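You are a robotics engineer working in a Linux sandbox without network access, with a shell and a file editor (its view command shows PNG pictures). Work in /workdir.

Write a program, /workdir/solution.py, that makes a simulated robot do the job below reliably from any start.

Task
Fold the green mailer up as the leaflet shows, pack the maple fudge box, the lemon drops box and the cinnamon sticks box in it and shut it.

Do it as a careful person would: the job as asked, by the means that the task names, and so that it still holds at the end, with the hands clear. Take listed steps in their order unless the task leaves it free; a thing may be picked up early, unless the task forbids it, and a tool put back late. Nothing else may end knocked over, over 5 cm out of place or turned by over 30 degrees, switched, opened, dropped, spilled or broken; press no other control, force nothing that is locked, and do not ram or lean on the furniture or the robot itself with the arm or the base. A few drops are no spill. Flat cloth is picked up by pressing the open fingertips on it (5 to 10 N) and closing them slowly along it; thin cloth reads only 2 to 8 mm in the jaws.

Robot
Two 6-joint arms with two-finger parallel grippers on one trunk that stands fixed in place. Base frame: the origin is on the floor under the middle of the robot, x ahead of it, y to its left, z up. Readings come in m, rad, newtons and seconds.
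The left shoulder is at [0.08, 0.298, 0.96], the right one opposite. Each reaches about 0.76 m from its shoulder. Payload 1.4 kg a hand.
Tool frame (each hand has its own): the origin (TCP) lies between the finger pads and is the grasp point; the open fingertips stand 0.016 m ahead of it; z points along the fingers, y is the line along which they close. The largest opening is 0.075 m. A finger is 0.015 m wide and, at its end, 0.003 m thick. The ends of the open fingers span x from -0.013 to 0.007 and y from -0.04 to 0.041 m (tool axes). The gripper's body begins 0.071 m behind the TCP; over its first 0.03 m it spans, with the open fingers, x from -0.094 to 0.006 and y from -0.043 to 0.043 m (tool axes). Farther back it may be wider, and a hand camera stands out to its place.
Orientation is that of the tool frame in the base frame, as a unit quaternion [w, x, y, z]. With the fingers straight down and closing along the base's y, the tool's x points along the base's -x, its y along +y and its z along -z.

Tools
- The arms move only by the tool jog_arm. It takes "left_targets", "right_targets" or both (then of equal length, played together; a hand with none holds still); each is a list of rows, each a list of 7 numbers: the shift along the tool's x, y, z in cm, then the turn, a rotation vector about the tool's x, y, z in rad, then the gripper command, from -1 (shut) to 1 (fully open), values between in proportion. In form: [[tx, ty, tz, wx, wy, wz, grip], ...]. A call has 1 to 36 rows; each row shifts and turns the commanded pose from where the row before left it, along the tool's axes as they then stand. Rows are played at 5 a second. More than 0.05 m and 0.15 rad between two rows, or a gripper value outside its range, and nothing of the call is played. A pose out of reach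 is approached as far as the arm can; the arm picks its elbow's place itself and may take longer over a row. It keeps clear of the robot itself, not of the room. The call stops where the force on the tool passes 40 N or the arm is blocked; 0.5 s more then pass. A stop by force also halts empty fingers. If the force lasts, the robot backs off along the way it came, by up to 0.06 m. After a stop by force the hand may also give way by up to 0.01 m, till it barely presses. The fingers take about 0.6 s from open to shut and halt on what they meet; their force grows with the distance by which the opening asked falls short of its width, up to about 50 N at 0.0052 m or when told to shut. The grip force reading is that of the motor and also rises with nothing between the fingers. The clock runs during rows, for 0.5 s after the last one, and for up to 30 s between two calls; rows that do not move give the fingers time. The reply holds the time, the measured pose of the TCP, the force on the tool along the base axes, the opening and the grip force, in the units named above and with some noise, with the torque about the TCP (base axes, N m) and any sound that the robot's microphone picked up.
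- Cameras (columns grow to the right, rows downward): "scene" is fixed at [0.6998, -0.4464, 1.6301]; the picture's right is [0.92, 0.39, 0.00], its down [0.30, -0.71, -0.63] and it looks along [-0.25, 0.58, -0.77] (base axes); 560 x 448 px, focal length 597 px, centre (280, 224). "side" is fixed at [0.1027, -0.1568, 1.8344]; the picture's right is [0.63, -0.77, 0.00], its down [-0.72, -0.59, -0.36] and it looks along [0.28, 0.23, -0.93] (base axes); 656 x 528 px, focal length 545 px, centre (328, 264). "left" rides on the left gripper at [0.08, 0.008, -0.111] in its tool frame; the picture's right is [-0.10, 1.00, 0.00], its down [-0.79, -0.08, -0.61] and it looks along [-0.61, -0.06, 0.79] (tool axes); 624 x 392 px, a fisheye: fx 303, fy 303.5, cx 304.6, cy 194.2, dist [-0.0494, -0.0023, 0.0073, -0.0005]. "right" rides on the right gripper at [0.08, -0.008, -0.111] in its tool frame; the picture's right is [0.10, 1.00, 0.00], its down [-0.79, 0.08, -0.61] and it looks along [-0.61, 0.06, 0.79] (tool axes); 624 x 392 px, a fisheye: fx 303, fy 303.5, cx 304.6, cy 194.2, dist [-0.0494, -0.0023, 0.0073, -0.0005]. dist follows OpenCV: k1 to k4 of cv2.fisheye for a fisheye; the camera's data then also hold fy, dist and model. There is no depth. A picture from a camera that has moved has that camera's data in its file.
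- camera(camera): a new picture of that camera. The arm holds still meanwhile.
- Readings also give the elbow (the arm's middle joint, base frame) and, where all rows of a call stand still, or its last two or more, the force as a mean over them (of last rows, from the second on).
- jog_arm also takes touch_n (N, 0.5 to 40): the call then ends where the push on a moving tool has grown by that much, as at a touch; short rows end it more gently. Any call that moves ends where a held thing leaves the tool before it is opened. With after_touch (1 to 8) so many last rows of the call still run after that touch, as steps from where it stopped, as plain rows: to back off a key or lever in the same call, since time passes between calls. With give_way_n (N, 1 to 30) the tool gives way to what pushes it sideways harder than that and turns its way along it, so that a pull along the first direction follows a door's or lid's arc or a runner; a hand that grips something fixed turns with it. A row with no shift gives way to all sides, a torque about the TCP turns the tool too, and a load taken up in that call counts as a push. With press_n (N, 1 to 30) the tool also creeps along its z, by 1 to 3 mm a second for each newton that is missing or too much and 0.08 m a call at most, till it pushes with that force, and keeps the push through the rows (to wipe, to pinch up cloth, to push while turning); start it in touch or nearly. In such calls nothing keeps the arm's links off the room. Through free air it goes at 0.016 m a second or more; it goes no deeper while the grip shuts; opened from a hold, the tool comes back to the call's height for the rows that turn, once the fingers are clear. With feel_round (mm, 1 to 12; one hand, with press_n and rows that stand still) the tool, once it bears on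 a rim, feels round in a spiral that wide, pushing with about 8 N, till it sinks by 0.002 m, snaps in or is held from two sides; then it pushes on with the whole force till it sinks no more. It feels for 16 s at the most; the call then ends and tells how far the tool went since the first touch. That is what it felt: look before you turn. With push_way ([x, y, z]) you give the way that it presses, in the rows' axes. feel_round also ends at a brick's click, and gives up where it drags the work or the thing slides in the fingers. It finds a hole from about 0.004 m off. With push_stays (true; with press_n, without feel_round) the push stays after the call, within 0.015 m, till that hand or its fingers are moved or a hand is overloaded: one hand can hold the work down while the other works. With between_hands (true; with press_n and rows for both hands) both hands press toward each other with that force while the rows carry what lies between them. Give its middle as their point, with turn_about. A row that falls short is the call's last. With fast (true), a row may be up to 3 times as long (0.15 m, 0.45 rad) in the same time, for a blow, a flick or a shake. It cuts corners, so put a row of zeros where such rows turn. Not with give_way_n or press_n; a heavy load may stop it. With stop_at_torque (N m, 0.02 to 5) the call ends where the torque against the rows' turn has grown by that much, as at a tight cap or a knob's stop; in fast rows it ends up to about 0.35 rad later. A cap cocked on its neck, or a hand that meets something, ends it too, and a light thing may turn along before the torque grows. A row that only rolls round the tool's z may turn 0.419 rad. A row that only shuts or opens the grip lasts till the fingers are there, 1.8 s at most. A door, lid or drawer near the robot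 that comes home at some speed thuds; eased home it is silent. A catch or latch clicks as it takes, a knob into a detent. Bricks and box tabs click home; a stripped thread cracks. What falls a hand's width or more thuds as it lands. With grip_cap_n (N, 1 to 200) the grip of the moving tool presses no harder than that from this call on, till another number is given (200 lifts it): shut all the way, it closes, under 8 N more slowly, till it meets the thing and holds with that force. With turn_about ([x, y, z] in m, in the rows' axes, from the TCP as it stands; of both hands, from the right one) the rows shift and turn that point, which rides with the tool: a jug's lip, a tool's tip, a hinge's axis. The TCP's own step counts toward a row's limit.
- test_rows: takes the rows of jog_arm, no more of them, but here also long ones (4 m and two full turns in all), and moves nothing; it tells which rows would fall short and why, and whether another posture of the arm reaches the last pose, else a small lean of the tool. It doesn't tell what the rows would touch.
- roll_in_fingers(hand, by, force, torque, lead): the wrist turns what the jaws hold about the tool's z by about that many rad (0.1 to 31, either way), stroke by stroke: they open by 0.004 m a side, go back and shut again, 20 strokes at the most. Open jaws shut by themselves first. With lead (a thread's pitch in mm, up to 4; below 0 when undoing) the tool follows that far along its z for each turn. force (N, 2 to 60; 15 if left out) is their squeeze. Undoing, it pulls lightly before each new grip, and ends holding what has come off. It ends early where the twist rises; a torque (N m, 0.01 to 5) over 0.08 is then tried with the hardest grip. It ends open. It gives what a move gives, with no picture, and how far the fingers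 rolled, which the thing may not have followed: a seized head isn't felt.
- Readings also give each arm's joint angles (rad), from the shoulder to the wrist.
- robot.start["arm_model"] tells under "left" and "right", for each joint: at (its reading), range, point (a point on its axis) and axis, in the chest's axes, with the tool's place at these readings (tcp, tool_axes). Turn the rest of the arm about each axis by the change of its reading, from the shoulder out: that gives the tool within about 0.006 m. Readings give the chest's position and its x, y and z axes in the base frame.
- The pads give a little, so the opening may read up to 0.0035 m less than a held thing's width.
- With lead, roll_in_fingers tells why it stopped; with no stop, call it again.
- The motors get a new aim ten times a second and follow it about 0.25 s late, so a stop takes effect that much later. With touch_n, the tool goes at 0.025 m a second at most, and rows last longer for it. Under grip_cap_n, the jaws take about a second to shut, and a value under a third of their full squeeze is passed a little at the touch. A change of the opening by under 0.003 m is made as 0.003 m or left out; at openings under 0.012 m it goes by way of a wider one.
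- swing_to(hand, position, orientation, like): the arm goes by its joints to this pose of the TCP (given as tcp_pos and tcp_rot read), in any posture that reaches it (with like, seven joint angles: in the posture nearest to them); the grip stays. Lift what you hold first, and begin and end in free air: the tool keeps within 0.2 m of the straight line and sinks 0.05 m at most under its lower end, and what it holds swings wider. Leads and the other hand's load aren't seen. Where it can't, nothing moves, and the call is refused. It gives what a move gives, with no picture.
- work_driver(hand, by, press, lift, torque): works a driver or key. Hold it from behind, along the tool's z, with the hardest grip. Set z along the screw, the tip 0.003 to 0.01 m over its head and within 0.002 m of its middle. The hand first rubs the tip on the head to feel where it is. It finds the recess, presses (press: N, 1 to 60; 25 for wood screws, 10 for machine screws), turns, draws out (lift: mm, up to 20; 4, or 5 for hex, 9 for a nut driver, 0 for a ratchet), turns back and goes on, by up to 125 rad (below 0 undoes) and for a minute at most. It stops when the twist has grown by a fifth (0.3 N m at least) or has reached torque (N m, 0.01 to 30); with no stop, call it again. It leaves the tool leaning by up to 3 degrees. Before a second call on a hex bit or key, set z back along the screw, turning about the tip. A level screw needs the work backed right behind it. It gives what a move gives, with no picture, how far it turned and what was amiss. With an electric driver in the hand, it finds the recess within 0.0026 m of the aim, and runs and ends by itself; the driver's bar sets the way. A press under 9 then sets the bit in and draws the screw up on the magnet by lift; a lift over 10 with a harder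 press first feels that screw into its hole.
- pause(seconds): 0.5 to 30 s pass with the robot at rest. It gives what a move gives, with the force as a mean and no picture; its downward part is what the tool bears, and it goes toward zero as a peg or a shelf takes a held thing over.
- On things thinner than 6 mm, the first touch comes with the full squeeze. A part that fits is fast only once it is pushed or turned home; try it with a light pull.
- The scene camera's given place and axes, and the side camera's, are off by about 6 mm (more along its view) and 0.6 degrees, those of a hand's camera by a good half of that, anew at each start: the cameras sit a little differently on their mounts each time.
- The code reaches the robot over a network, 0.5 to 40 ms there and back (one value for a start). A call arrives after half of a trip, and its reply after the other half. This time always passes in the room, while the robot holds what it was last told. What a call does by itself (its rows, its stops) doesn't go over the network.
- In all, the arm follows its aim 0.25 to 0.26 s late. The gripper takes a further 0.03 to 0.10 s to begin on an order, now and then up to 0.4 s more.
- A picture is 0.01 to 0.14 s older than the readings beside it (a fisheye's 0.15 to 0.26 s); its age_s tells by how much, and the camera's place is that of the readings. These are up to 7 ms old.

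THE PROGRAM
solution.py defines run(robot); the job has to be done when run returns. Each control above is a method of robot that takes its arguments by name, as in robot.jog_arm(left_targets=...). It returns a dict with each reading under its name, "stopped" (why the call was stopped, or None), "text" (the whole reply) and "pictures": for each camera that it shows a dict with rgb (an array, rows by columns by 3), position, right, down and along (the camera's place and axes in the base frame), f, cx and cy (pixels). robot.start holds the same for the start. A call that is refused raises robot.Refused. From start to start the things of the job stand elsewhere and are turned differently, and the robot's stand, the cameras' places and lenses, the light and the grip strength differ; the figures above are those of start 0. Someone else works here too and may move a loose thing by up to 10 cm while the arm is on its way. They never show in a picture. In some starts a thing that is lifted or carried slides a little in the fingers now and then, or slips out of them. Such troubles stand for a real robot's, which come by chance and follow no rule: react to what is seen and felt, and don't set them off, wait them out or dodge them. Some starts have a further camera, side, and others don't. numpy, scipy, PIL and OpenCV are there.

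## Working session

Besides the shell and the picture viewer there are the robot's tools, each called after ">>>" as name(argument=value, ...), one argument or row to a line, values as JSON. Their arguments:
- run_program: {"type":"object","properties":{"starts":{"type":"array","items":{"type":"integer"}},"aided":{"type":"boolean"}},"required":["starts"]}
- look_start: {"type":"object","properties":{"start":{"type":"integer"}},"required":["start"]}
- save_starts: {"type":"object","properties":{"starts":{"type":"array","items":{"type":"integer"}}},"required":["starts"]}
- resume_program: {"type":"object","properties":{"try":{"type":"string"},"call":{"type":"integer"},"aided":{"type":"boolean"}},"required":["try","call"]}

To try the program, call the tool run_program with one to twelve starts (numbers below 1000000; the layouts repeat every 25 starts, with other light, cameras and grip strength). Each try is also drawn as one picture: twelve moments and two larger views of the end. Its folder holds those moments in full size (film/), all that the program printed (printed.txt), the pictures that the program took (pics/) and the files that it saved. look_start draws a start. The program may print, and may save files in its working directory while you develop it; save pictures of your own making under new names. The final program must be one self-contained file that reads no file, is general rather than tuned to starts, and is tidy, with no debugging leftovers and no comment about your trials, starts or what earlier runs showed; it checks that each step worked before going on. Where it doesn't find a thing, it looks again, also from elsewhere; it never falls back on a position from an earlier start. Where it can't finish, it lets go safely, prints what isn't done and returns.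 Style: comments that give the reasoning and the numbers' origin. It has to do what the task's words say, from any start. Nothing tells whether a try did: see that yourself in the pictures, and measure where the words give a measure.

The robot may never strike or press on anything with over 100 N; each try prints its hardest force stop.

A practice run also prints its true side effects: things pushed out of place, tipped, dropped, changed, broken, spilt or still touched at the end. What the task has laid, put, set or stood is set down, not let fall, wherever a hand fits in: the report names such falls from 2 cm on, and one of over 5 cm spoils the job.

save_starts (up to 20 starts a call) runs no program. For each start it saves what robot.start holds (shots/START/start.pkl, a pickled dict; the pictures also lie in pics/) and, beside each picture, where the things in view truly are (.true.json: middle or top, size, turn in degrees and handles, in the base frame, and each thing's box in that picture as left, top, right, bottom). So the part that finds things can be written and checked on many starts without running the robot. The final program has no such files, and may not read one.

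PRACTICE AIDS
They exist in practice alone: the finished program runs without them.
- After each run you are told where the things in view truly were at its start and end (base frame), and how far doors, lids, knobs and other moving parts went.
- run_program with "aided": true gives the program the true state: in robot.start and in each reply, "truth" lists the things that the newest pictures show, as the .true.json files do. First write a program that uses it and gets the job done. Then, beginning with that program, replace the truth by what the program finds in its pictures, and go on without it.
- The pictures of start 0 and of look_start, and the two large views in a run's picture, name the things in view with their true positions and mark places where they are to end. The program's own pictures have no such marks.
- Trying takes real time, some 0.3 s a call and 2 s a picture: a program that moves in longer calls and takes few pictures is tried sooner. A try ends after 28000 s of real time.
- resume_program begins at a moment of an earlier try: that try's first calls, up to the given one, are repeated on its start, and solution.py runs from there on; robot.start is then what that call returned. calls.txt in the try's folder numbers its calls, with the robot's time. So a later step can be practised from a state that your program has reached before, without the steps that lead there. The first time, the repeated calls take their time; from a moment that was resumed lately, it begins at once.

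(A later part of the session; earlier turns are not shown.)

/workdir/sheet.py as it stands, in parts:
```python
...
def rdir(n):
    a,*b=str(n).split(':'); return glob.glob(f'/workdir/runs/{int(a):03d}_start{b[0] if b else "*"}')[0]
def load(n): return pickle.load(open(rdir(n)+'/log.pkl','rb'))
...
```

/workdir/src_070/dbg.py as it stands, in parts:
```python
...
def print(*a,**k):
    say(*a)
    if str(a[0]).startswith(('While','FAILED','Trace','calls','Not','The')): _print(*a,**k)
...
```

```bash
cd /workdir && awk '/--- lid shut/{f=1} f' runs/070_start30/notes.txt | cut -c1-150 | tail -22; echo; awk '/--- lid shut/{f=1} f' runs/070_start43/notes.txt | cut -c1-150 | tail -12; echo; awk '/CKPT B /{f=1} /CKPT C /{f=0} f' runs/070_start43/notes.txt | cut -c1-170 | head -60
```

```text
  1235 arc: off [-1 -4 -3] w 48.0 F [0 0 3] Ft [0 0 3]  moved [-1 3 0]
  1236 arc: off [1 -4 -6] w 45.0 F [0 0 4] Ft [0 0 5]  moved [-1 3 0]
  1237 arc: off [1 -2 -5] w 45.0 F [-1 0 -2] Ft [-1 0 6]  moved [-1 3 0]
  1238 arc: off [1 0 -4] w 45.0 F [1 0 -2] Ft [-1 1 7]  moved [-1 3 0]
  1239 arc: off [-2 -12 -8] rot [-3 1 -1] w 48.0 F [0 1 -2] Ft [-1 1 9]  moved [-1 3 0]
  1240 arc: off [-2 -9 -6] rot [-3 0 0] w 51.9 F [0 0 -2] Ft [0 1 11]  moved [-1 3 0]
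  1241 arc: off [-2 -7 -4] w 56.1 F [-1 2 -3] Ft [0 1 11]  moved [-1 3 0]
  1242 arc: off [0 -4 -1] w 60.0 F [1 1 -2] Ft [0 1 11]  moved [-1 3 0]
  1243 arc: off [3 0 1] w 65.1 F [1 1 -1] Ft [0 1 11]  moved [-1 3 0]
  1244 arc: off [3 4 3] w 69.9 F [1 -1 1] Ft [0 2 10]  moved [-1 3 0]
  1245 arc: off [3 7 5] w 75.0 F [1 0 2] Ft [-1 1 9]  moved [-1 3 0]
  1246 arc: off [0 8 2] w 75.0 F [1 -1 3] Ft [-2 1 8]  moved [-1 3 0]
  1247 pressed: off [0 6 2] w 75.0 F [0 0 1] Ft [-2 1 8]  moved [-1 3 0]
   1252 see0 439/509 ?? ['lid 91'] [-2 -2 0] innerL:98>102 innerR:97>101 | 
   1255 see1 514/546 ?? ['lid 89'] [-2 -2 0] innerL:98>102 innerR:97>101 | 
   1258 see2 454/484 ?? ['lid 90'] [-2 -2 0] innerL:98>102 innerR:97>101 | 
CKPT Dr call 1258 clock 1651.8 wall 1485
CKPT end call 1258 clock 1651.8 wall 1485
   1264 see0 464/505 ?? ['lid 89'] [-2 -2 0]  | 
   1267 see1 544/650 ['lid 83'] [-1 -2 0] lid:92>83 innerL:98>102 | 
FAILED there is no place at which the lid can be folded
calls 1268 wall 1497 cpu 103

  1216 arc: off [-3 -7 -3] w 55.8 F [-1 2 -2] Ft [1 2 8]  moved [3 -1 0]
  1217 arc: off [0 -3 -1] w 59.8 F [-1 1 -2] Ft [2 2 8]  moved [3 -1 0]
  1218 arc: off [4 1 1] w 64.8 F [-2 -1 0] Ft [3 3 8]  moved [3 -1 0]
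  1219 arc: off [1 8 -2] w 69.8 F [-6 -2 1] Ft [2 2 9]  moved [3 -1 0]
  1220 arc: off [2 8 1] w 75.0 F [-3 -2 2] Ft [2 1 9]  moved [3 -1 0]
  1221 arc: off [5 9 2] w 75.0 F [-5 -2 1] Ft [1 0 8]  moved [3 -1 0]
  1222 pressed: off [7 9 3] w 75.0 F [-5 -3 1] Ft [1 0 8]  moved [3 -1 0]
   1227 see0 385/472 ?? ['lid 89'] [-1 1 0]  | back~91
   1230 see1 437/488 ?? ['lid 88'] [-1 2 0]  | 
   1233 see2 405/453 ?? ['lid 88'] [-1 2 0]  | 
The END
calls 1234 wall 1534 cpu 116

CKPT B call 617 clock 835.9 wall 753
relocate [(['left'], 0.354, 0.148, -86)]
   look 620 left 1  [2 2 1] [-1 3 0] beR:-38>7
  627 hold: off [-2 0 -1] w 2.5 F [3 1 1] Ft [-4 -3 3] topR=-2 innerR=12 moved [2 0 0]
  628 slid: off [-2 -1 0] w 2.5 F [-1 -3 -1] Ft [-4 -2 2]  moved [-1 16 8]
   635 see0 325/413 [] [-2 3 0]  | 
CKPT B0 call 635 clock 862.4 wall 776
   look 639 left 1  [2 1 1] [-2 4 0] 
  644 hold: off [1 0 -2] w 8.7 F [0 -1 9]  moved [4 1 -1]
--- back ear R push right 8
   look 647 right 1  [-3 3 3] [-1 3 1] beR:-38>8
  652 arc: off [2 -1 -1] w 49.6 F [-2 7 -3] Ft [1 -3 1]  moved [3 1 -1]
  653 arc: off [0 0 -1] w 49.6 F [-2 8 -3] Ft [2 -7 1]  moved [3 1 -1]
  654 arc: off [2 -1 -2] w 49.6 F [-2 7 -2] Ft [2 -5 1]  moved [3 1 -1]
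  655 arc: off [-2 -2 1] w 49.6 F [-2 6 -2]  moved [3 1 -1]
  656 arc: off [-1 1 0] w 49.6 F [-2 6 -3] Ft [2 -6 1]  moved [3 1 -1]
  658 arc: off [0 1 -1] w 46.8 F [-2 6 -2] Ft [3 -6 1]  moved [3 1 -1]
  660 arc: off [-1 2 1] w 40.6 F [-4 5 -3] Ft [4 -5 2]  moved [3 1 -1]
  662 arc: off [-2 -2 -1] w 37.8 F [-3 5 -2] Ft [4 -5 2]  moved [3 1 -1]
  664 arc: off [2 -2 -1] w 31.6 F [2 -3 2] Ft [3 -3 1]  moved [3 1 -1]
  665 arc: off [0 -1 -1] w 25.7 F [0 2 3] Ft [5 -5 1]  moved [3 1 -1]
  673 peak3: off [-1 1 1] w 25.7 F [1 -1 -1] Ft [4 -4 2]  moved [3 1 -1]
   680 see0 253/325 ?? ['back ear R 86'] [-2 3 0] beR:-39>86 | 
   683 see1 290/360 ?? ['back ear R 96'] [-2 2 0] beR:-39>96 | 
   686 see2 283/367 ?? ['back ear R 97'] [-2 2 1] beR:-39>97 | 
CKPT B1 call 686 clock 929.0 wall 848
--- front ear R push right 5
   look 689 right 1 NO MATCH [0 0 0] [-2 2 1] 
   look 691 right 3  [0 2 0] [-2 2 0] 
  694 arc: off [4 -3 -2] F [-4 4 -1] Ft [6 -4 0]  moved [2 2 0]
  696 arc: off [-1 0 0] F [-4 2 -2] Ft [7 -5 1] feR=-15 moved [2 2 0]
  697 arc: off [-3 1 3] F [-1 -1 2] Ft [5 -4 0] feR=5 moved [2 2 0]
  698 arc: off [0 0 -1] F [4 -5 4] Ft [4 -2 1] feR=19 moved [2 2 0]
  699 arc: off [2 -4 -2] F [2 -4 3] Ft [3 -1 1] feR=30 moved [2 2 0]
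  700 arc: off [4 -3 -4] F [4 -6 4] feR=45 moved [2 2 0]
  701 arc: off [3 8 2] F [3 -5 2] feR=71 moved [2 3 0]
  702 arc: off [3 6 -1] F [5 -4 1] feR=85 moved [2 3 0]
  703 arc: off [3 5 0] F [5 -5 0] feR=105 moved [2 3 0]
  704 arc: off [-1 3 1] F [5 -5 1] feR=131 moved [2 3 0]
  705 arc: off [-4 6 3] F [4 -5 2] feR=150 moved [2 3 0]
  713 peak3: off [1 -2 -2] F [-1 1 2] Ft [3 -5 1]  moved [2 2 0]
   720 see0 394/521 ['front ear R 90'] [-2 3 0]  | feR=89
CKPT B2 call 720 clock 964.8 wall 891
--- outer R roll_strip right 7
   look 723 right 1 NO MATCH [0 0 0] [-2 3 0] 
   look 725 right 3  [0 1 2] [-2 3 0] 
table -0.0004
  730 arc: off [3 3 -1] F [2 -3 3] Ft [-1 5 -4]  moved [3 1 0]
  731 arc: off [11 3 -7] rot [0 -3 -1] F [4 -1 -3] Ft [-3 3 -3] innerR=14 moved [3 1 -1]
  733 arc: off [5 2 -1] F [7 2 0] Ft [-6 2 -6] topR=5 innerR=30 moved [-2 2 -1]
  736 arc: off [-10 0 0] F [2 1 -3] outerR=10 topR=9 innerR=34 moved [-2 1 -2]
  739 arc: off [-4 -6 -2] F [1 -1 -4] outerR=25 moved [-2 0 -2]
  743 arc: off [-4 1 -1] F [5 -5 0] outerR=61 topR=7 innerR=27 moved [-2 1 -2]
  747 arc: off [2 0 -4] F [7 -6 0] Ft [1 -4 0] outerR=88 topR=10 innerR=32 moved [-2 1 -2]
  752 arc: off [-5 0 0] F [-3 5 0] Ft [3 -5 -1] outerR=69 topR=3 innerR=21 moved [-2 1 -2]
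  756 arc: off [-7 2 5] F [-2 2 2] outerR=46 topR=1 innerR=18 moved [-2 1 -2]
  758 arc: off [-6 0 1] F [1 0 2]  moved [-2 1 -2]
  761 arc: off [-2 -2 -4] w 30.1 F [1 -2 -1] outerR=63 moved [-2 1 -1]
  763 arc: off [1 0 -1] w 59.8 F [5 -4 1] outerR=81 topR=4 innerR=20 moved [-2 1 -1]
  765 arc: off [3 0 0] w 74.4 F [7 -4 2] outerR=90 topR=9 innerR=28 moved [-2 1 -2]
```

```bash
cd /workdir && cat > nn.sh <<'E'
# nn.sh run:start fromCKPT toCKPT [maxlines]  (arc lines dropped unless A=1)
D=$(python -c "from sheet import rdir;print(rdir('$1'))")
awk -v a="CKPT $2 " -v b="CKPT $3 " 'index($0,a)==1{f=1} index($0,b)==1{f=0} f' $D/notes.txt | { if [ -z "$A" ]; then grep -v " arc: "; else cat; fi; } | cut -c1-175 | head -${4:-200}
E
sh nn.sh 70:43 A2 A6; grep -n "class Fit" -A32 src/f_see.py
```

```text
CKPT A2 call 243 clock 392.5 wall 325
--- back pinch_ear left 2
   look 246 left 1  [-1 -1 0] [-2 2 0] 
   look 251 left 1  [-1 0 0] [-2 2 0] 
  256 touch: off [-1 3 2] w 74.4 F [1 -2 4]  moved [2 2 0]
  257 touch: off [-1 0 0] w 74.7 F [0 -1 5]  moved [2 2 0]
  KEY 258 every row is in reach 
press 18
felt 0.0
  261 shut: off [-1 1 -2] w 67.3 F [3 2 17]  moved [2 2 0]
  262 rolled: off [-1 1 -1] w 67.0 F [1 4 15] back=8 beL=4 moved [2 2 0]
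  263 rolled: off [-1 1 -2] w 63.9 F [0 4 11] back=15 moved [2 2 0]
  264 rolled: off [-1 0 -2] w 63.5 F [0 4 7] back=30 moved [2 2 0]
  265 rolled: off [-1 -2 -3] w 63.5 F [0 0 13] back=48 beL=2 moved [2 2 0]
  266 rolled: off [-1 -2 -3] w 63.5 F [0 0 12]  moved [2 2 0]
   272 see0 509/562 ['back 20'] [-3 2 0]  | back=20 beL=0 TILT20
CKPT A3 call 272 clock 435.1 wall 357
   look 276 left 1 NO MATCH [0 0 0] [-1 2 0] 
   look 278 left 3 NO MATCH [0 0 0] [-1 2 0] 
While folding the back: the mailer is not where it was.
   282 see0 616/643 [] [-3 2 0]  |  TILT16
   look 285 left 1 NO MATCH [0 0 0] [-5 2 0] 
   look 287 left 3 NO MATCH [0 0 0] [-5 2 0] 
While folding the back: the mailer is not where it was.
   291 see0 556/634 [] [-3 2 0]  |  TILT20
   look 294 left 1  [0 -1 -2] [-3 2 0] 
  298 hold: off [1 -1 -2] w 69.4 F [-5 1 24] topL=-6 innerL=7 moved [3 1 0]
--- back swing right 10
   look 301 right 1  [-1 -1 3] [-1 3 0] innerL:7>-0
  305 grip: off [-4 -1 2] w 2.2 F [-2 8 -2] back=17 lid=2 outerL=2 innerL=5 wingR=34 moved [3 2 0]
  337 peak7: off [0 -2 6] w 2.2 F [11 -10 18] Ft [-11 2 -14] back~114 lid=-5 outerL=0 topL=-5 moved [5 -9 -3]
   344 see0 388/436 ['back 61'] [-3 2 0] lid:1>6 innerL:5>0 beR:0>-4 | back~64 lid=1 wingR=-5
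CKPT A4 call 344 clock 513.0 wall 432
   look 350 right 1  [2 2 2] [-3 3 0] lid:1>7 beR:0>-4
  354 hold: off [6 1 -3] w 69.4 F [-6 2 21] topL~-2 innerL~12 topR=-6 innerR=7 moved [2 3 -1]
--- back swing_over left 9
   look 357 left 1  [1 0 0] [-3 3 0] lid:1>6 beR:0>-4 innerR:7>0
  359 grip: off [3 -8 -2] w 2.2 F [-2 -1 3] back=49 lid=41 wingL=2 outerR=-5 moved [4 11 -2]
  392 peak7: off [-1 -6 -6] w 2.2 F [0 -3 5] Ft [-2 -1 5] back~158 lid=-67 beL=-66 beR=-66 moved [3 -2 1]
   399 see0 485/548 ['back 90'] [-2 4 0] beR:-39>4 innerR:6>0 | back~90 lid=-31 beL=-39 beR=-39 outerR=-1
CKPT A5 call 399 clock 581.2 wall 490
--- front push_over left 9
   look 402 left 1  [2 2 3] [-2 4 0] beR:-39>3 innerR:6>0
  428 peak5: off [-1 -2 -2] F [-1 -5 10] Ft [-2 -3 -13] front=157 feL=-59 feR=-59 moved [4 3 -1]
   435 see0 362/426 ['front 93'] [-2 3 0] beR:-39>4 innerR:4>-0 | front=93 feL=-31 feR=-31
246:class Fit:
247-    """The outcome of a fit. Nine in ten of the outline's samples are found when it is right, and fewer of those against other card."""
248-
249-    def __init__(self, state, spread, panel, kind, found, surprise):
250-        self.state, self.spread, self.panel, self.found = state, spread, panel, found
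251-        self.votes = np.where(found, 1, np.where(kind == 0, -1.5, -0.6))
252-        self.score = self.votes.sum() - surprise / 2
253-        self.matches = found.sum() >= 20 and self.score > 0.25 * len(found)
254-
255-    def support(self, crease):
256-        """The votes of the edges that hang on a crease."""
257-        return self.votes[np.isin(np.array(list(PANELS))[self.panel], SUBTREE[crease])]
258-
259-    def sure_of(self, crease):
260-        votes = self.support(crease)
261-        return votes.sum() > max(10, 0.4 * len(votes)) and self.spread[INDEX[crease], INDEX[crease]] < (2.5 * DEG) ** 2
262-
263-
264-class Tracker:
265-    def __init__(self, arms):
266-        self.arms = arms
267-        size = np.zeros(MOUNT['side'].stop)
268-        size[MAILER] = [0.02, 0.02, 0.0003, 0.001, 0.001, 0.1] + [0.002] * len(CREASES)
269-        for name in CAMERAS:    # the task's figures for the mounts; for the joints, its 2 to 6 degrees
270-            size[MOUNT[name]] = np.array([0.006, 0.006, 0.009, 0.0105, 0.0105, 0.0105]) * (0.6 if name in HANDS else 1)
271-        for hand in HANDS:
272-            size[LASTING[hand]], size[PASSING[hand]] = [0.02, 0.03, 0.04, 0.04, 0.04, 0.04], PASSING_SIZE
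273-        self.state, self.spread = np.zeros(len(size)), np.diag(size ** 2)
274-        self.posture = {hand: arms[hand].q_read for hand in HANDS}
275-
276-    @property
277-    def mailer(self):
278-        return Mailer(self.state[MAILER])
```

```bash
cd /workdir && sh nn.sh 70:38 F A4 | grep -v "rolled\|press\|felt\|touch"; sh nn.sh 70:27 F zz | grep -v "rolled\|press\|felt\|touch"
```

```text
CKPT F call 41 clock 71.0 wall 52
relocate [(['right', 'left'], 0.32, 0.184, -2)]
   look 44 right 1 NO MATCH [0 0 0] [0 -6 -1] 
   look 46 right 3  [-8 -4 -2] [0 -5 0] 
  50 hold: off [1 1 -1] w 69.9 F [0 2 12]  moved [-2 5 0]
   look 53 left 1  [-2 0 0] [0 -5 0] 
  57 hold: off [-2 2 0] w 69.9 F [3 -1 13]  moved [-2 5 0]
  64 slid: off [-4 -5 4] rot [-1 10 3] w 69.2 F [-8 2 14]  moved [10 12 5]
  64 slid: off [1 0 1] rot [1 -10 0] w 69.9 F [7 2 5]  moved [10 12 5]
  lag right 74 [0.06 -0.34 0.42 -0.13 -0.03 -0.06]
Stopped: stopped in row 9 (right hand): the force on the tool passed its limit 
   71 see0 343/375 [] [1 -5 0]  | 
CKPT F0 call 71 clock 110.0 wall 92
relocate [(['left'], 0.334, 0.159, -12)]
   look 75 left 1  [0 1 0] [1 -6 0] 
  79 hold: off [-3 -2 2] w 69.9 F [3 0 13]  moved [-2 5 0]
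  lag left 76 [0.02 0.09 -0.07 -0.25 -0.04 -0.07]
Stopped: stopped in row 2 (left hand): the force on the tool passed its limit a
  81 slid: off [-47 12 13] rot [5 16 2] w 69.9 F [3 -3 3]  moved [1 5 0]
   86 see0 441/498 [] [1 -6 0]  | 
relocate [(['left'], 0.33, 0.164, -12)]
   look 89 left 1  [1 -1 0] [1 -6 0] 
  95 hold: off [-2 1 2] w 69.8 F [1 -3 14] Ft [6 -3 3]  moved [-2 6 0]
  100 slid: off [1 2 12] rot [5 16 2] w 69.0 F [-13 3 17] Ft [8 -3 2]  moved [26 -1 1]
   105 see0 470/523 [] [1 -6 0]  | 
--- front pinch_ear left 12
   look 108 left 1  [-3 1 -1] [1 -6 0] 
   look 111 left 1  [2 -1 -1] [1 -6 0] 
  KEY 117 every row is in reach 
  120 shut: off [1 -3 0] w 67.9 F [2 0 21] Ft [26 -11 1]  moved [-2 5 0]
   131 see0 269/358 ?? ['front 31'] [1 -6 0] front:24>31 | front=24
   134 see1 295/389 ?? ['front 31'] [1 -6 0] front:24>31 | 
   137 see2 411/448 ['front 27'] [1 -6 0]  | 
CKPT F1 call 137 clock 200.1 wall 166
--- front raise_front left 2
   look 140 left 1  [0 0 0] [1 -6 0] 
   look 146 left 1  [-1 1 0] [1 -6 0] 
  KEY 149 every row is in reach 
  152 shut: off [0 -3 2] w 64.7 F [1 0 19] Ft [11 -5 1] front=14 moved [-1 4 0]
  lag left 10 [0.01 0.02 0.01 -0.05 -0.01 -0.02]
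Stopped: stopped in row 3 (left hand): the held thing left the tool; the comman
  lag left 21 [0.01 0.04 0.03 -0.07 -0.01 -0.01]
Stopped: stopped in row 3 (left hand): the held thing left the tool; the comman
  165 faces: off [2 -7 1] w 2.6 F [2 -3 15] front=87 moved [-1 -2 0]
  167 over: off [3 -4 3] w 12.9 F [0 -3 16] front=120 moved [-1 2 0]
   174 see0 601/641 ['front 69'] [0 -7 0]  | front=69
CKPT Fr call 174 clock 264.6 wall 220
CKPT A call 174 clock 264.6 wall 220
relocate [(['left'], 0.3, 0.147, -65), (['right'], 0.29, 0.142, -82)]
   look 177 left 1  [0 0 0] [0 -6 0] 
  182 hold: off [1 2 -1] w 2.3 F [0 -1 3]  moved [-1 6 0]
  185 slid: off [0 2 2] rot [3 -2 -1] w 2.3 F [6 3 0] front=65 feL=-116 outerR=2 topR=2 TILT6 moved [-32 -6 -52]
   192 see0 388/570 [] [-1 -7 0] front:66>72 feL:-73>-0 | front=66 feL=-73 outerR=-0 TILT3
   look 196 right 1  [5 -1 -4] [-1 -7 0] front:66>71 feL:-73>0
While moving the mailer: the mailer is not where it was.
   200 see0 391/577 [] [-1 -7 0] front:66>71 feL:-73>0 |  TILT3
relocate [(['left'], 0.317, 0.139, -84)]
   look 204 left 1  [2 2 -4] [-1 -7 0] front:66>71 feL:-72>0
  209 hold: off [0 0 -2] w 2.3 F [-1 0 2] front=90 back=2 feL=-61 topR=1 TILT2 moved [-8 0 1]
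  210 slid: off [1 3 -4] w 2.3 F [-5 -3 1]  TILT2 moved [-8 4 -23]
   217 see0 418/600 [] [0 -7 0] feL:-59>-0 | front=74 feL=-59 TILT2
CKPT A0 call 217 clock 346.1 wall 304
--- inner L pinch left 12
   look 220 left 1  [2 0 3] [0 -6 0] feL:-59>1
   look 224 left 1 NO MATCH [0 0 0] [0 -6 0] feL:-59>1
   look 226 left 3  [-2 0 0] [0 -7 0] feL:-59>1
  KEY 229 every row is in reach 
  232 shut: off [-3 0 1] w 68.9 F [-2 1 23] front=77 moved [-8 1 1]
   243 see0 429/503 ['inner L 24'] [0 -7 0] feL:-57>1 | front=74 feL=-57 topL=1 innerL=24
CKPT A1 call 243 clock 382.5 wall 333
--- inner R pinch left 2
   look 246 left 1  [-1 0 -2] [0 -7 0] feL:-57>1
   look 249 left 1  [0 0 0] [1 -7 -1] feL:-57>1
  KEY 252 every row is in reach 
  255 shut: off [5 0 -1] w 65.7 F [2 2 20] feL=-54 moved [-3 -1 1]
   266 see0 385/484 ['inner R 22'] [-1 -6 0] feL:-53>1 | topR=-0 innerR=22
CKPT A2 call 266 clock 417.8 wall 361
relocate [(['left'], 0.301, 0.176, -89)]
   look 269 left 1  [-2 0 0] [-1 -7 0] feL:-53>1
  275 hold: off [2 0 0] w 2.3 F [-5 -2 1] front=92 outerL=0 moved [-6 0 1]
  276 slid: off [3 1 -2] w 2.3 F [-3 -4 0]  moved [-50 -14 -7]
   283 see0 463/608 [] [1 -6 -1] feL:-53>1 | front=74 TILT2
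--- back pinch_ear left 9
   look 286 left 1  [-1 0 -4] [2 -7 0] 
   look 290 left 1  [1 1 -1] [2 -7 -1] 
  KEY 294 every row is in reach 
  297 shut: off [3 2 -4] w 68.0 F [-5 -4 20]  moved [-6 1 1]
   308 see0 388/450 ['back 15'] [1 -7 -1] front:69>73 | front=69 back=16 beR=1 outerR=-0 innerR=18 TILT15
CKPT A3 call 308 clock 482.0 wall 417
   look 311 left 1  [1 6 1] [1 -5 -1] front:69>73 feL:-49>-1
  315 hold: off [-2 2 -1] w 69.9 F [1 1 24] feL=-50 outerL=-7 topL=-5 innerL=11 TILT2 moved [-5 -3 1]
--- back swing right 10
   look 318 right 1  [-6 3 4] [-2 -9 -1] feL:-49>-1 outerL:-7>1 innerL:11>-0
  320 grip: off [-1 -2 -5] w 2.0 F [-1 3 3] front~72 back=12 lid=2 wingR=37 TILT2 moved [-8 3 2]
  352 peak7: off [0 -5 2] w 2.1 F [7 -4 15] Ft [-6 -4 -13] lid=-7 moved [-7 -13 -2]
   359 see0 302/384 ['back 63'] [1 -9 0] feL:-47>-1 innerL:7>-0 | back~61 lid=1 wingR=-4
CKPT F call 34 clock 63.1 wall 49
relocate [(['right', 'left'], 0.311, 0.177, 8)]
   look 37 right 1  [-4 1 -2] [-10 6 1] 
  41 hold: off [0 0 0] w 69.8 F [-1 -8 13]  moved [12 -1 -1]
   look 44 left 1  [0 2 -1] [-10 6 1] 
  48 hold: off [3 2 0] w 70.1 F [-1 -1 14]  moved [11 -1 -1]
  55 slid: off [4 3 2] rot [4 1 4] w 69.6 F [4 10 6]  moved [78 -16 24]
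  55 slid: off [9 0 3] rot [6 -13 0] w 69.4 F [9 0 16]  moved [78 -16 24]
   61 see0 367/416 [] [-10 5 1]  | 
CKPT F0 call 61 clock 115.9 wall 107
relocate [(['left'], 0.317, 0.182, 0)]
   look 65 left 1  [1 2 -1] [-10 5 1] 
  69 hold: off [0 -1 0] w 69.8 F [-2 2 13]  moved [10 -5 -1]
  74 slid: off [-1 1 5] rot [0 9 1] w 69.1 F [-10 -3 17]  moved [32 1 1]
   79 see0 443/506 [] [-11 5 1]  | 
--- front pinch_ear left 12
   look 82 left 1  [-3 1 0] [-11 6 1] 
   look 88 left 1  [0 0 -3] [-12 5 1] 
  KEY 92 every row is in reach 
  95 shut: off [-1 -4 -4] w 67.4 F [0 1 22] Ft [-15 9 1]  moved [11 -8 -1]
   106 see0 264/361 ?? ['front 24'] [-11 5 1]  | front=24 feR=0
   109 see1 340/428 ?? ['front 24'] [-11 5 1]  | 
   112 see2 349/454 ?? ['front 23'] [-11 6 1]  | 
CKPT F1 call 112 clock 188.9 wall 169
--- front raise_front left 2
   look 115 left 1  [0 0 1] [-11 6 1] 
   look 119 left 1  [-1 1 0] [-11 5 1] 
  KEY 122 every row is in reach 
  125 shut: off [1 -4 0] w 63.8 F [-3 2 21] Ft [-6 4 0] front=20 moved [11 -10 -1]
  138 faces: off [2 -8 1] w 2.6 F [2 -6 11] Ft [-6 3 0] front=86 moved [12 -15 -1]
  140 over: off [1 -6 2] rot [3 1 1] w 12.0 F [1 -2 17] Ft [-6 0 1] front=120 moved [10 -11 -1]
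   147 see0 557/602 ['front 68'] [-11 5 1]  | front=68
CKPT Fr call 147 clock 251.4 wall 222
CKPT A call 147 clock 251.4 wall 222
FAILED there is no place at which the inner L can be folded
calls 148 wall 233 cpu 28
```

```bash
cd /workdir && for s in 44 43 29 39; do echo "== $s"; grep -h "relocate\|slid\|Stopped\|While mov" runs/070_start$s/notes.txt | cut -c1-170; done; cat > t37.py <<'E'
from lib import *
import sys
L=load(sys.argv[1]); last=None
for l in L:
    t=l['truth'].get('lemon drops box')
    if t and 'lemon drops box' in l['fresh']:
        c=np.array(t['centre'][:2])
        if last is None or np.linalg.norm(c-last)>0.003: print(l['n'],c,t['yaw']); last=c
E
python t37.py 70:44 | head -20
```

```text
== 44
relocate [(['left'], 0.342, 0.105, -40)]
Stopped: stopped in row 8 (left hand): the force on the tool passed its limit a
  45 slid: off [-87 17 9] rot [4 10 -1] w 69.9 F [4 0 3]  moved [10 -6 -1]
relocate [(['left'], 0.345, 0.099, -40)]
Stopped: stopped in row 8 (left hand): the force on the tool passed its limit a
  58 slid: off [-76 12 9] rot [3 9 -1] w 69.9 F [4 0 1]  moved [18 -8 -1]
relocate [(['left'], 0.346, 0.093, -40)]
  77 slid: off [0 -3 19] rot [1 29 -5] w 68.1 F [-19 0 20] outerR=2 moved [47 -19 0]
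relocate [(['right', 'left'], 0.336, 0.159, -8)]
  104 slid: off [-1 -1 6] rot [-4 6 0] w 69.6 F [-7 -7 17]  moved [-2 31 31]
  104 slid: off [-11 2 10] rot [0 16 -3] w 68.8 F [-15 4 17]  moved [-2 31 31]
Stopped: stopped in row 3 (left hand): the held thing left the tool; the comman
relocate [(['left'], 0.345, 0.073, -79)]
  187 slid: off [-2 -1 5] rot [-2 6 4] w 2.6 F [-10 -4 5] front=94 beR=2 outerR=2 TILT3 moved [2 -48 -66]
relocate [(['left'], 0.323, 0.103, -92)]
  230 slid: off [2 2 -1] rot [1 0 3] w 2.6 F [3 5 -1] front=90 moved [-5 -14 -13]
relocate [(['left'], 0.314, 0.153, -89)]
  247 slid: off [2 -1 -3] w 2.2 F [4 3 -2]  moved [-34 -21 -1]
relocate [(['left'], 0.284, 0.248, -114)]
  293 slid: off [-1 1 1] w 2.2 F [0 5 0]  moved [-96 -33 -25]
relocate [(['left'], 0.353, 0.072, -96)]
  387 slid: off [1 1 1] w 2.2 F [-4 -3 1] back=63 moved [133 140 23]
relocate [(['left'], 0.326, 0.133, -90)]
  580 slid: off [1 0 -2] w 2.2 F [-5 -2 0] beR=-36 outerR=-1 moved [-50 -51 8]
relocate [(['left'], 0.328, 0.199, -81)]
  714 slid: off [-2 1 2] w 2.6 F [3 2 -2]  TILT2 moved [-52 7 8]
relocate [(['left'], 0.253, 0.091, -81)]
  936 slid: off [-2 0 2] w 8.9 F [-2 0 -1]  moved [109 -99 0]
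relocate [(['left'], 0.335, 0.054, -80)]
  1112 slid: off [-1 0 0] w 8.9 F [-3 -2 1]  moved [57 66 0]
== 43
relocate [(['right', 'left'], 0.345, 0.137, -11)]
Stopped: stopped in row 20 (right hand): the force on the tool passed its limit
  53 slid: off [-36 3 4] rot [0 7 3] w 69.8 F [0 -1 4]  moved [12 0 23]
  53 slid: off [-26 6 3] rot [2 5 -1] w 70.1 F [1 0 3]  moved [12 0 23]
relocate [(['right', 'left'], 0.329, 0.149, -13)]
  84 slid: off [-1 -1 3] rot [-6 9 1] w 69.1 F [-12 -10 14] Ft [-14 -32 0]  moved [22 18 7]
  84 slid: off [0 1 2] rot [1 -10 0] w 69.8 F [8 3 4]  moved [22 18 7]
relocate [(['left'], 0.338, 0.122, -20)]
  102 slid: off [-2 0 10] rot [8 13 3] w 69.1 F [-10 4 18]  moved [24 -11 0]
relocate [(['left'], 0.338, 0.144, -92)]
  182 slid: off [0 1 0] w 2.5 F [-4 -3 0] front=90 TILT2 moved [-4 19 -72]
relocate [(['left'], 0.354, 0.148, -86)]
  628 slid: off [-2 -1 0] w 2.5 F [-1 -3 -1] Ft [-4 -2 2]  moved [-1 16 8]
relocate [(['left'], 0.309, 0.113, -43)]
  810 slid: off [2 0 -2] w 2.5 F [-4 2 0]  moved [40 -39 44]
relocate [(['left'], 0.331, 0.05, -76)]
  937 slid: off [-1 0 -3] w 2.5 F [-5 -1 0] Ft [-8 -2 -1]  moved [56 -30 -32]
== 29
relocate [(['right', 'left'], 0.395, -0.099, -56)]
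  59 slid: off [-4 0 1] rot [-11 1 -2] w 69.9 F [-5 -13 12]  moved [-34 -14 20]
  59 slid: off [4 0 3] rot [4 -8 2] w 69.7 F [7 3 5]  moved [-34 -14 20]
Stopped: stopped in row 4 (left hand): the held thing left the tool; the comman
relocate [(['right'], 0.366, -0.006, -101)]
  161 slid: off [-1 1 0] w 2.3 F [-4 1 2]  moved [-90 33 -41]
relocate [(['left'], 0.384, 0.007, -99)]
  593 slid: off [0 -2 -2] w 2.3 F [-3 -6 0] front=89 moved [-13 38 9]
relocate []
relocate [(['left'], 0.346, -0.009, -113)]
  877 slid: off [-2 1 -1] w 2.3 F [1 7 -1] Ft [2 4 1] back=89 moved [24 -31 -15]
== 39
relocate [(['right', 'left'], 0.353, 0.164, -31)]
Stopped: stopped in row 23 (left hand): the force on the tool passed its limit 
  54 slid: off [-36 -16 6] rot [-4 6 2] w 69.8 F [6 7 2]  moved [10 -28 37]
  54 slid: off [-30 16 2] rot [2 5 4] w 70.1 F [1 1 2]  moved [10 -28 37]
relocate [(['left'], 0.343, 0.18, -42)]
  77 slid: off [-16 -6 16] rot [-8 23 4] w 68.2 F [-13 -10 26] Ft [13 5 -1]  moved [-8 -17 1]
Stopped: stopped in row 3 (left hand): the force on the tool passed its limit a
Stopped: stopped in row 9 (left hand): the held thing left the tool; the comman
Stopped: stopped in row 9 (left hand): the held thing left the tool; the comman
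Stopped: stopped in row 1 (left hand): the held thing left the tool; the comman
relocate [(['left'], 0.341, 0.178, -43)]
Stopped: stopped in row 2 (left hand): the force on the tool passed its limit a
  154 slid: off [-10 -7 11] rot [-11 13 0] w 70.1 F [0 -2 4]  moved [-8 -5 1]
Stopped: stopped in row 3 (left hand): the held thing left the tool; the comman
Stopped: stopped in row 6 (left hand): the held thing left the tool; the comman
relocate [(['right'], 0.352, 0.18, -92)]
  253 slid: off [0 2 2] w 2.2 F [-12 4 -1]  moved [-10 23 -48]
relocate [(['left'], 0.378, 0.187, -87)]
  680 slid: off [-1 -2 3] w 2.5 F [0 -4 -1] Ft [-2 -3 4]  moved [-5 2 9]
relocate [(['left'], 0.333, 0.109, -45)]
  855 slid: off [-1 1 1] w 2.5 F [-6 1 1] Ft [-3 0 2] lid=-36 TILT2 moved [69 -54 46]
1 [0.537 -0.071] -45.0
73 [0.547 -0.081] -42.0
74 [0.555 -0.09] -41.0
78 [0.558 -0.091] -41.0
184 [0.562 -0.101] -42.0
185 [0.566 -0.109] -41.0
186 [0.57 -0.116] -42.0
1032 [0.568 -0.119] -42.0
1034 [0.25 0.085] 99.0
1035 [0.254 0.086] 99.0
1042 [0.251 0.09] 99.0
1044 [0.25 0.087] 99.0
1045 [0.252 0.092] 99.0
1046 [0.252 0.087] 99.0
1111 [0.33 0.05] 99.0
1227 [0.333 0.049] 99.0
1322 [0.323 0.055] 100.0
1323 [0.32 0.057] 100.0
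1324 [0.345 0.056] 108.0
1339 [0.353 0.058] 109.0
```

```bash
cd /workdir && wc -l src/*.py
```

```text
   119 src/a_arm.py
   172 src/b_move.py
    52 src/c_shape.py
   120 src/d_mailer.py
   145 src/dbg.py
   343 src/e_plan.py
   409 src/f_see.py
   125 src/f_things.py
   129 src/g_act.py
   213 src/h_jobs.py
    87 src/i_pack.py
    82 src/j_shut.py
   169 src/k_folds.py
   189 src/l_watch.py
   337 src/m_hands.py
   145 src/n_job.py
  2836 total
```

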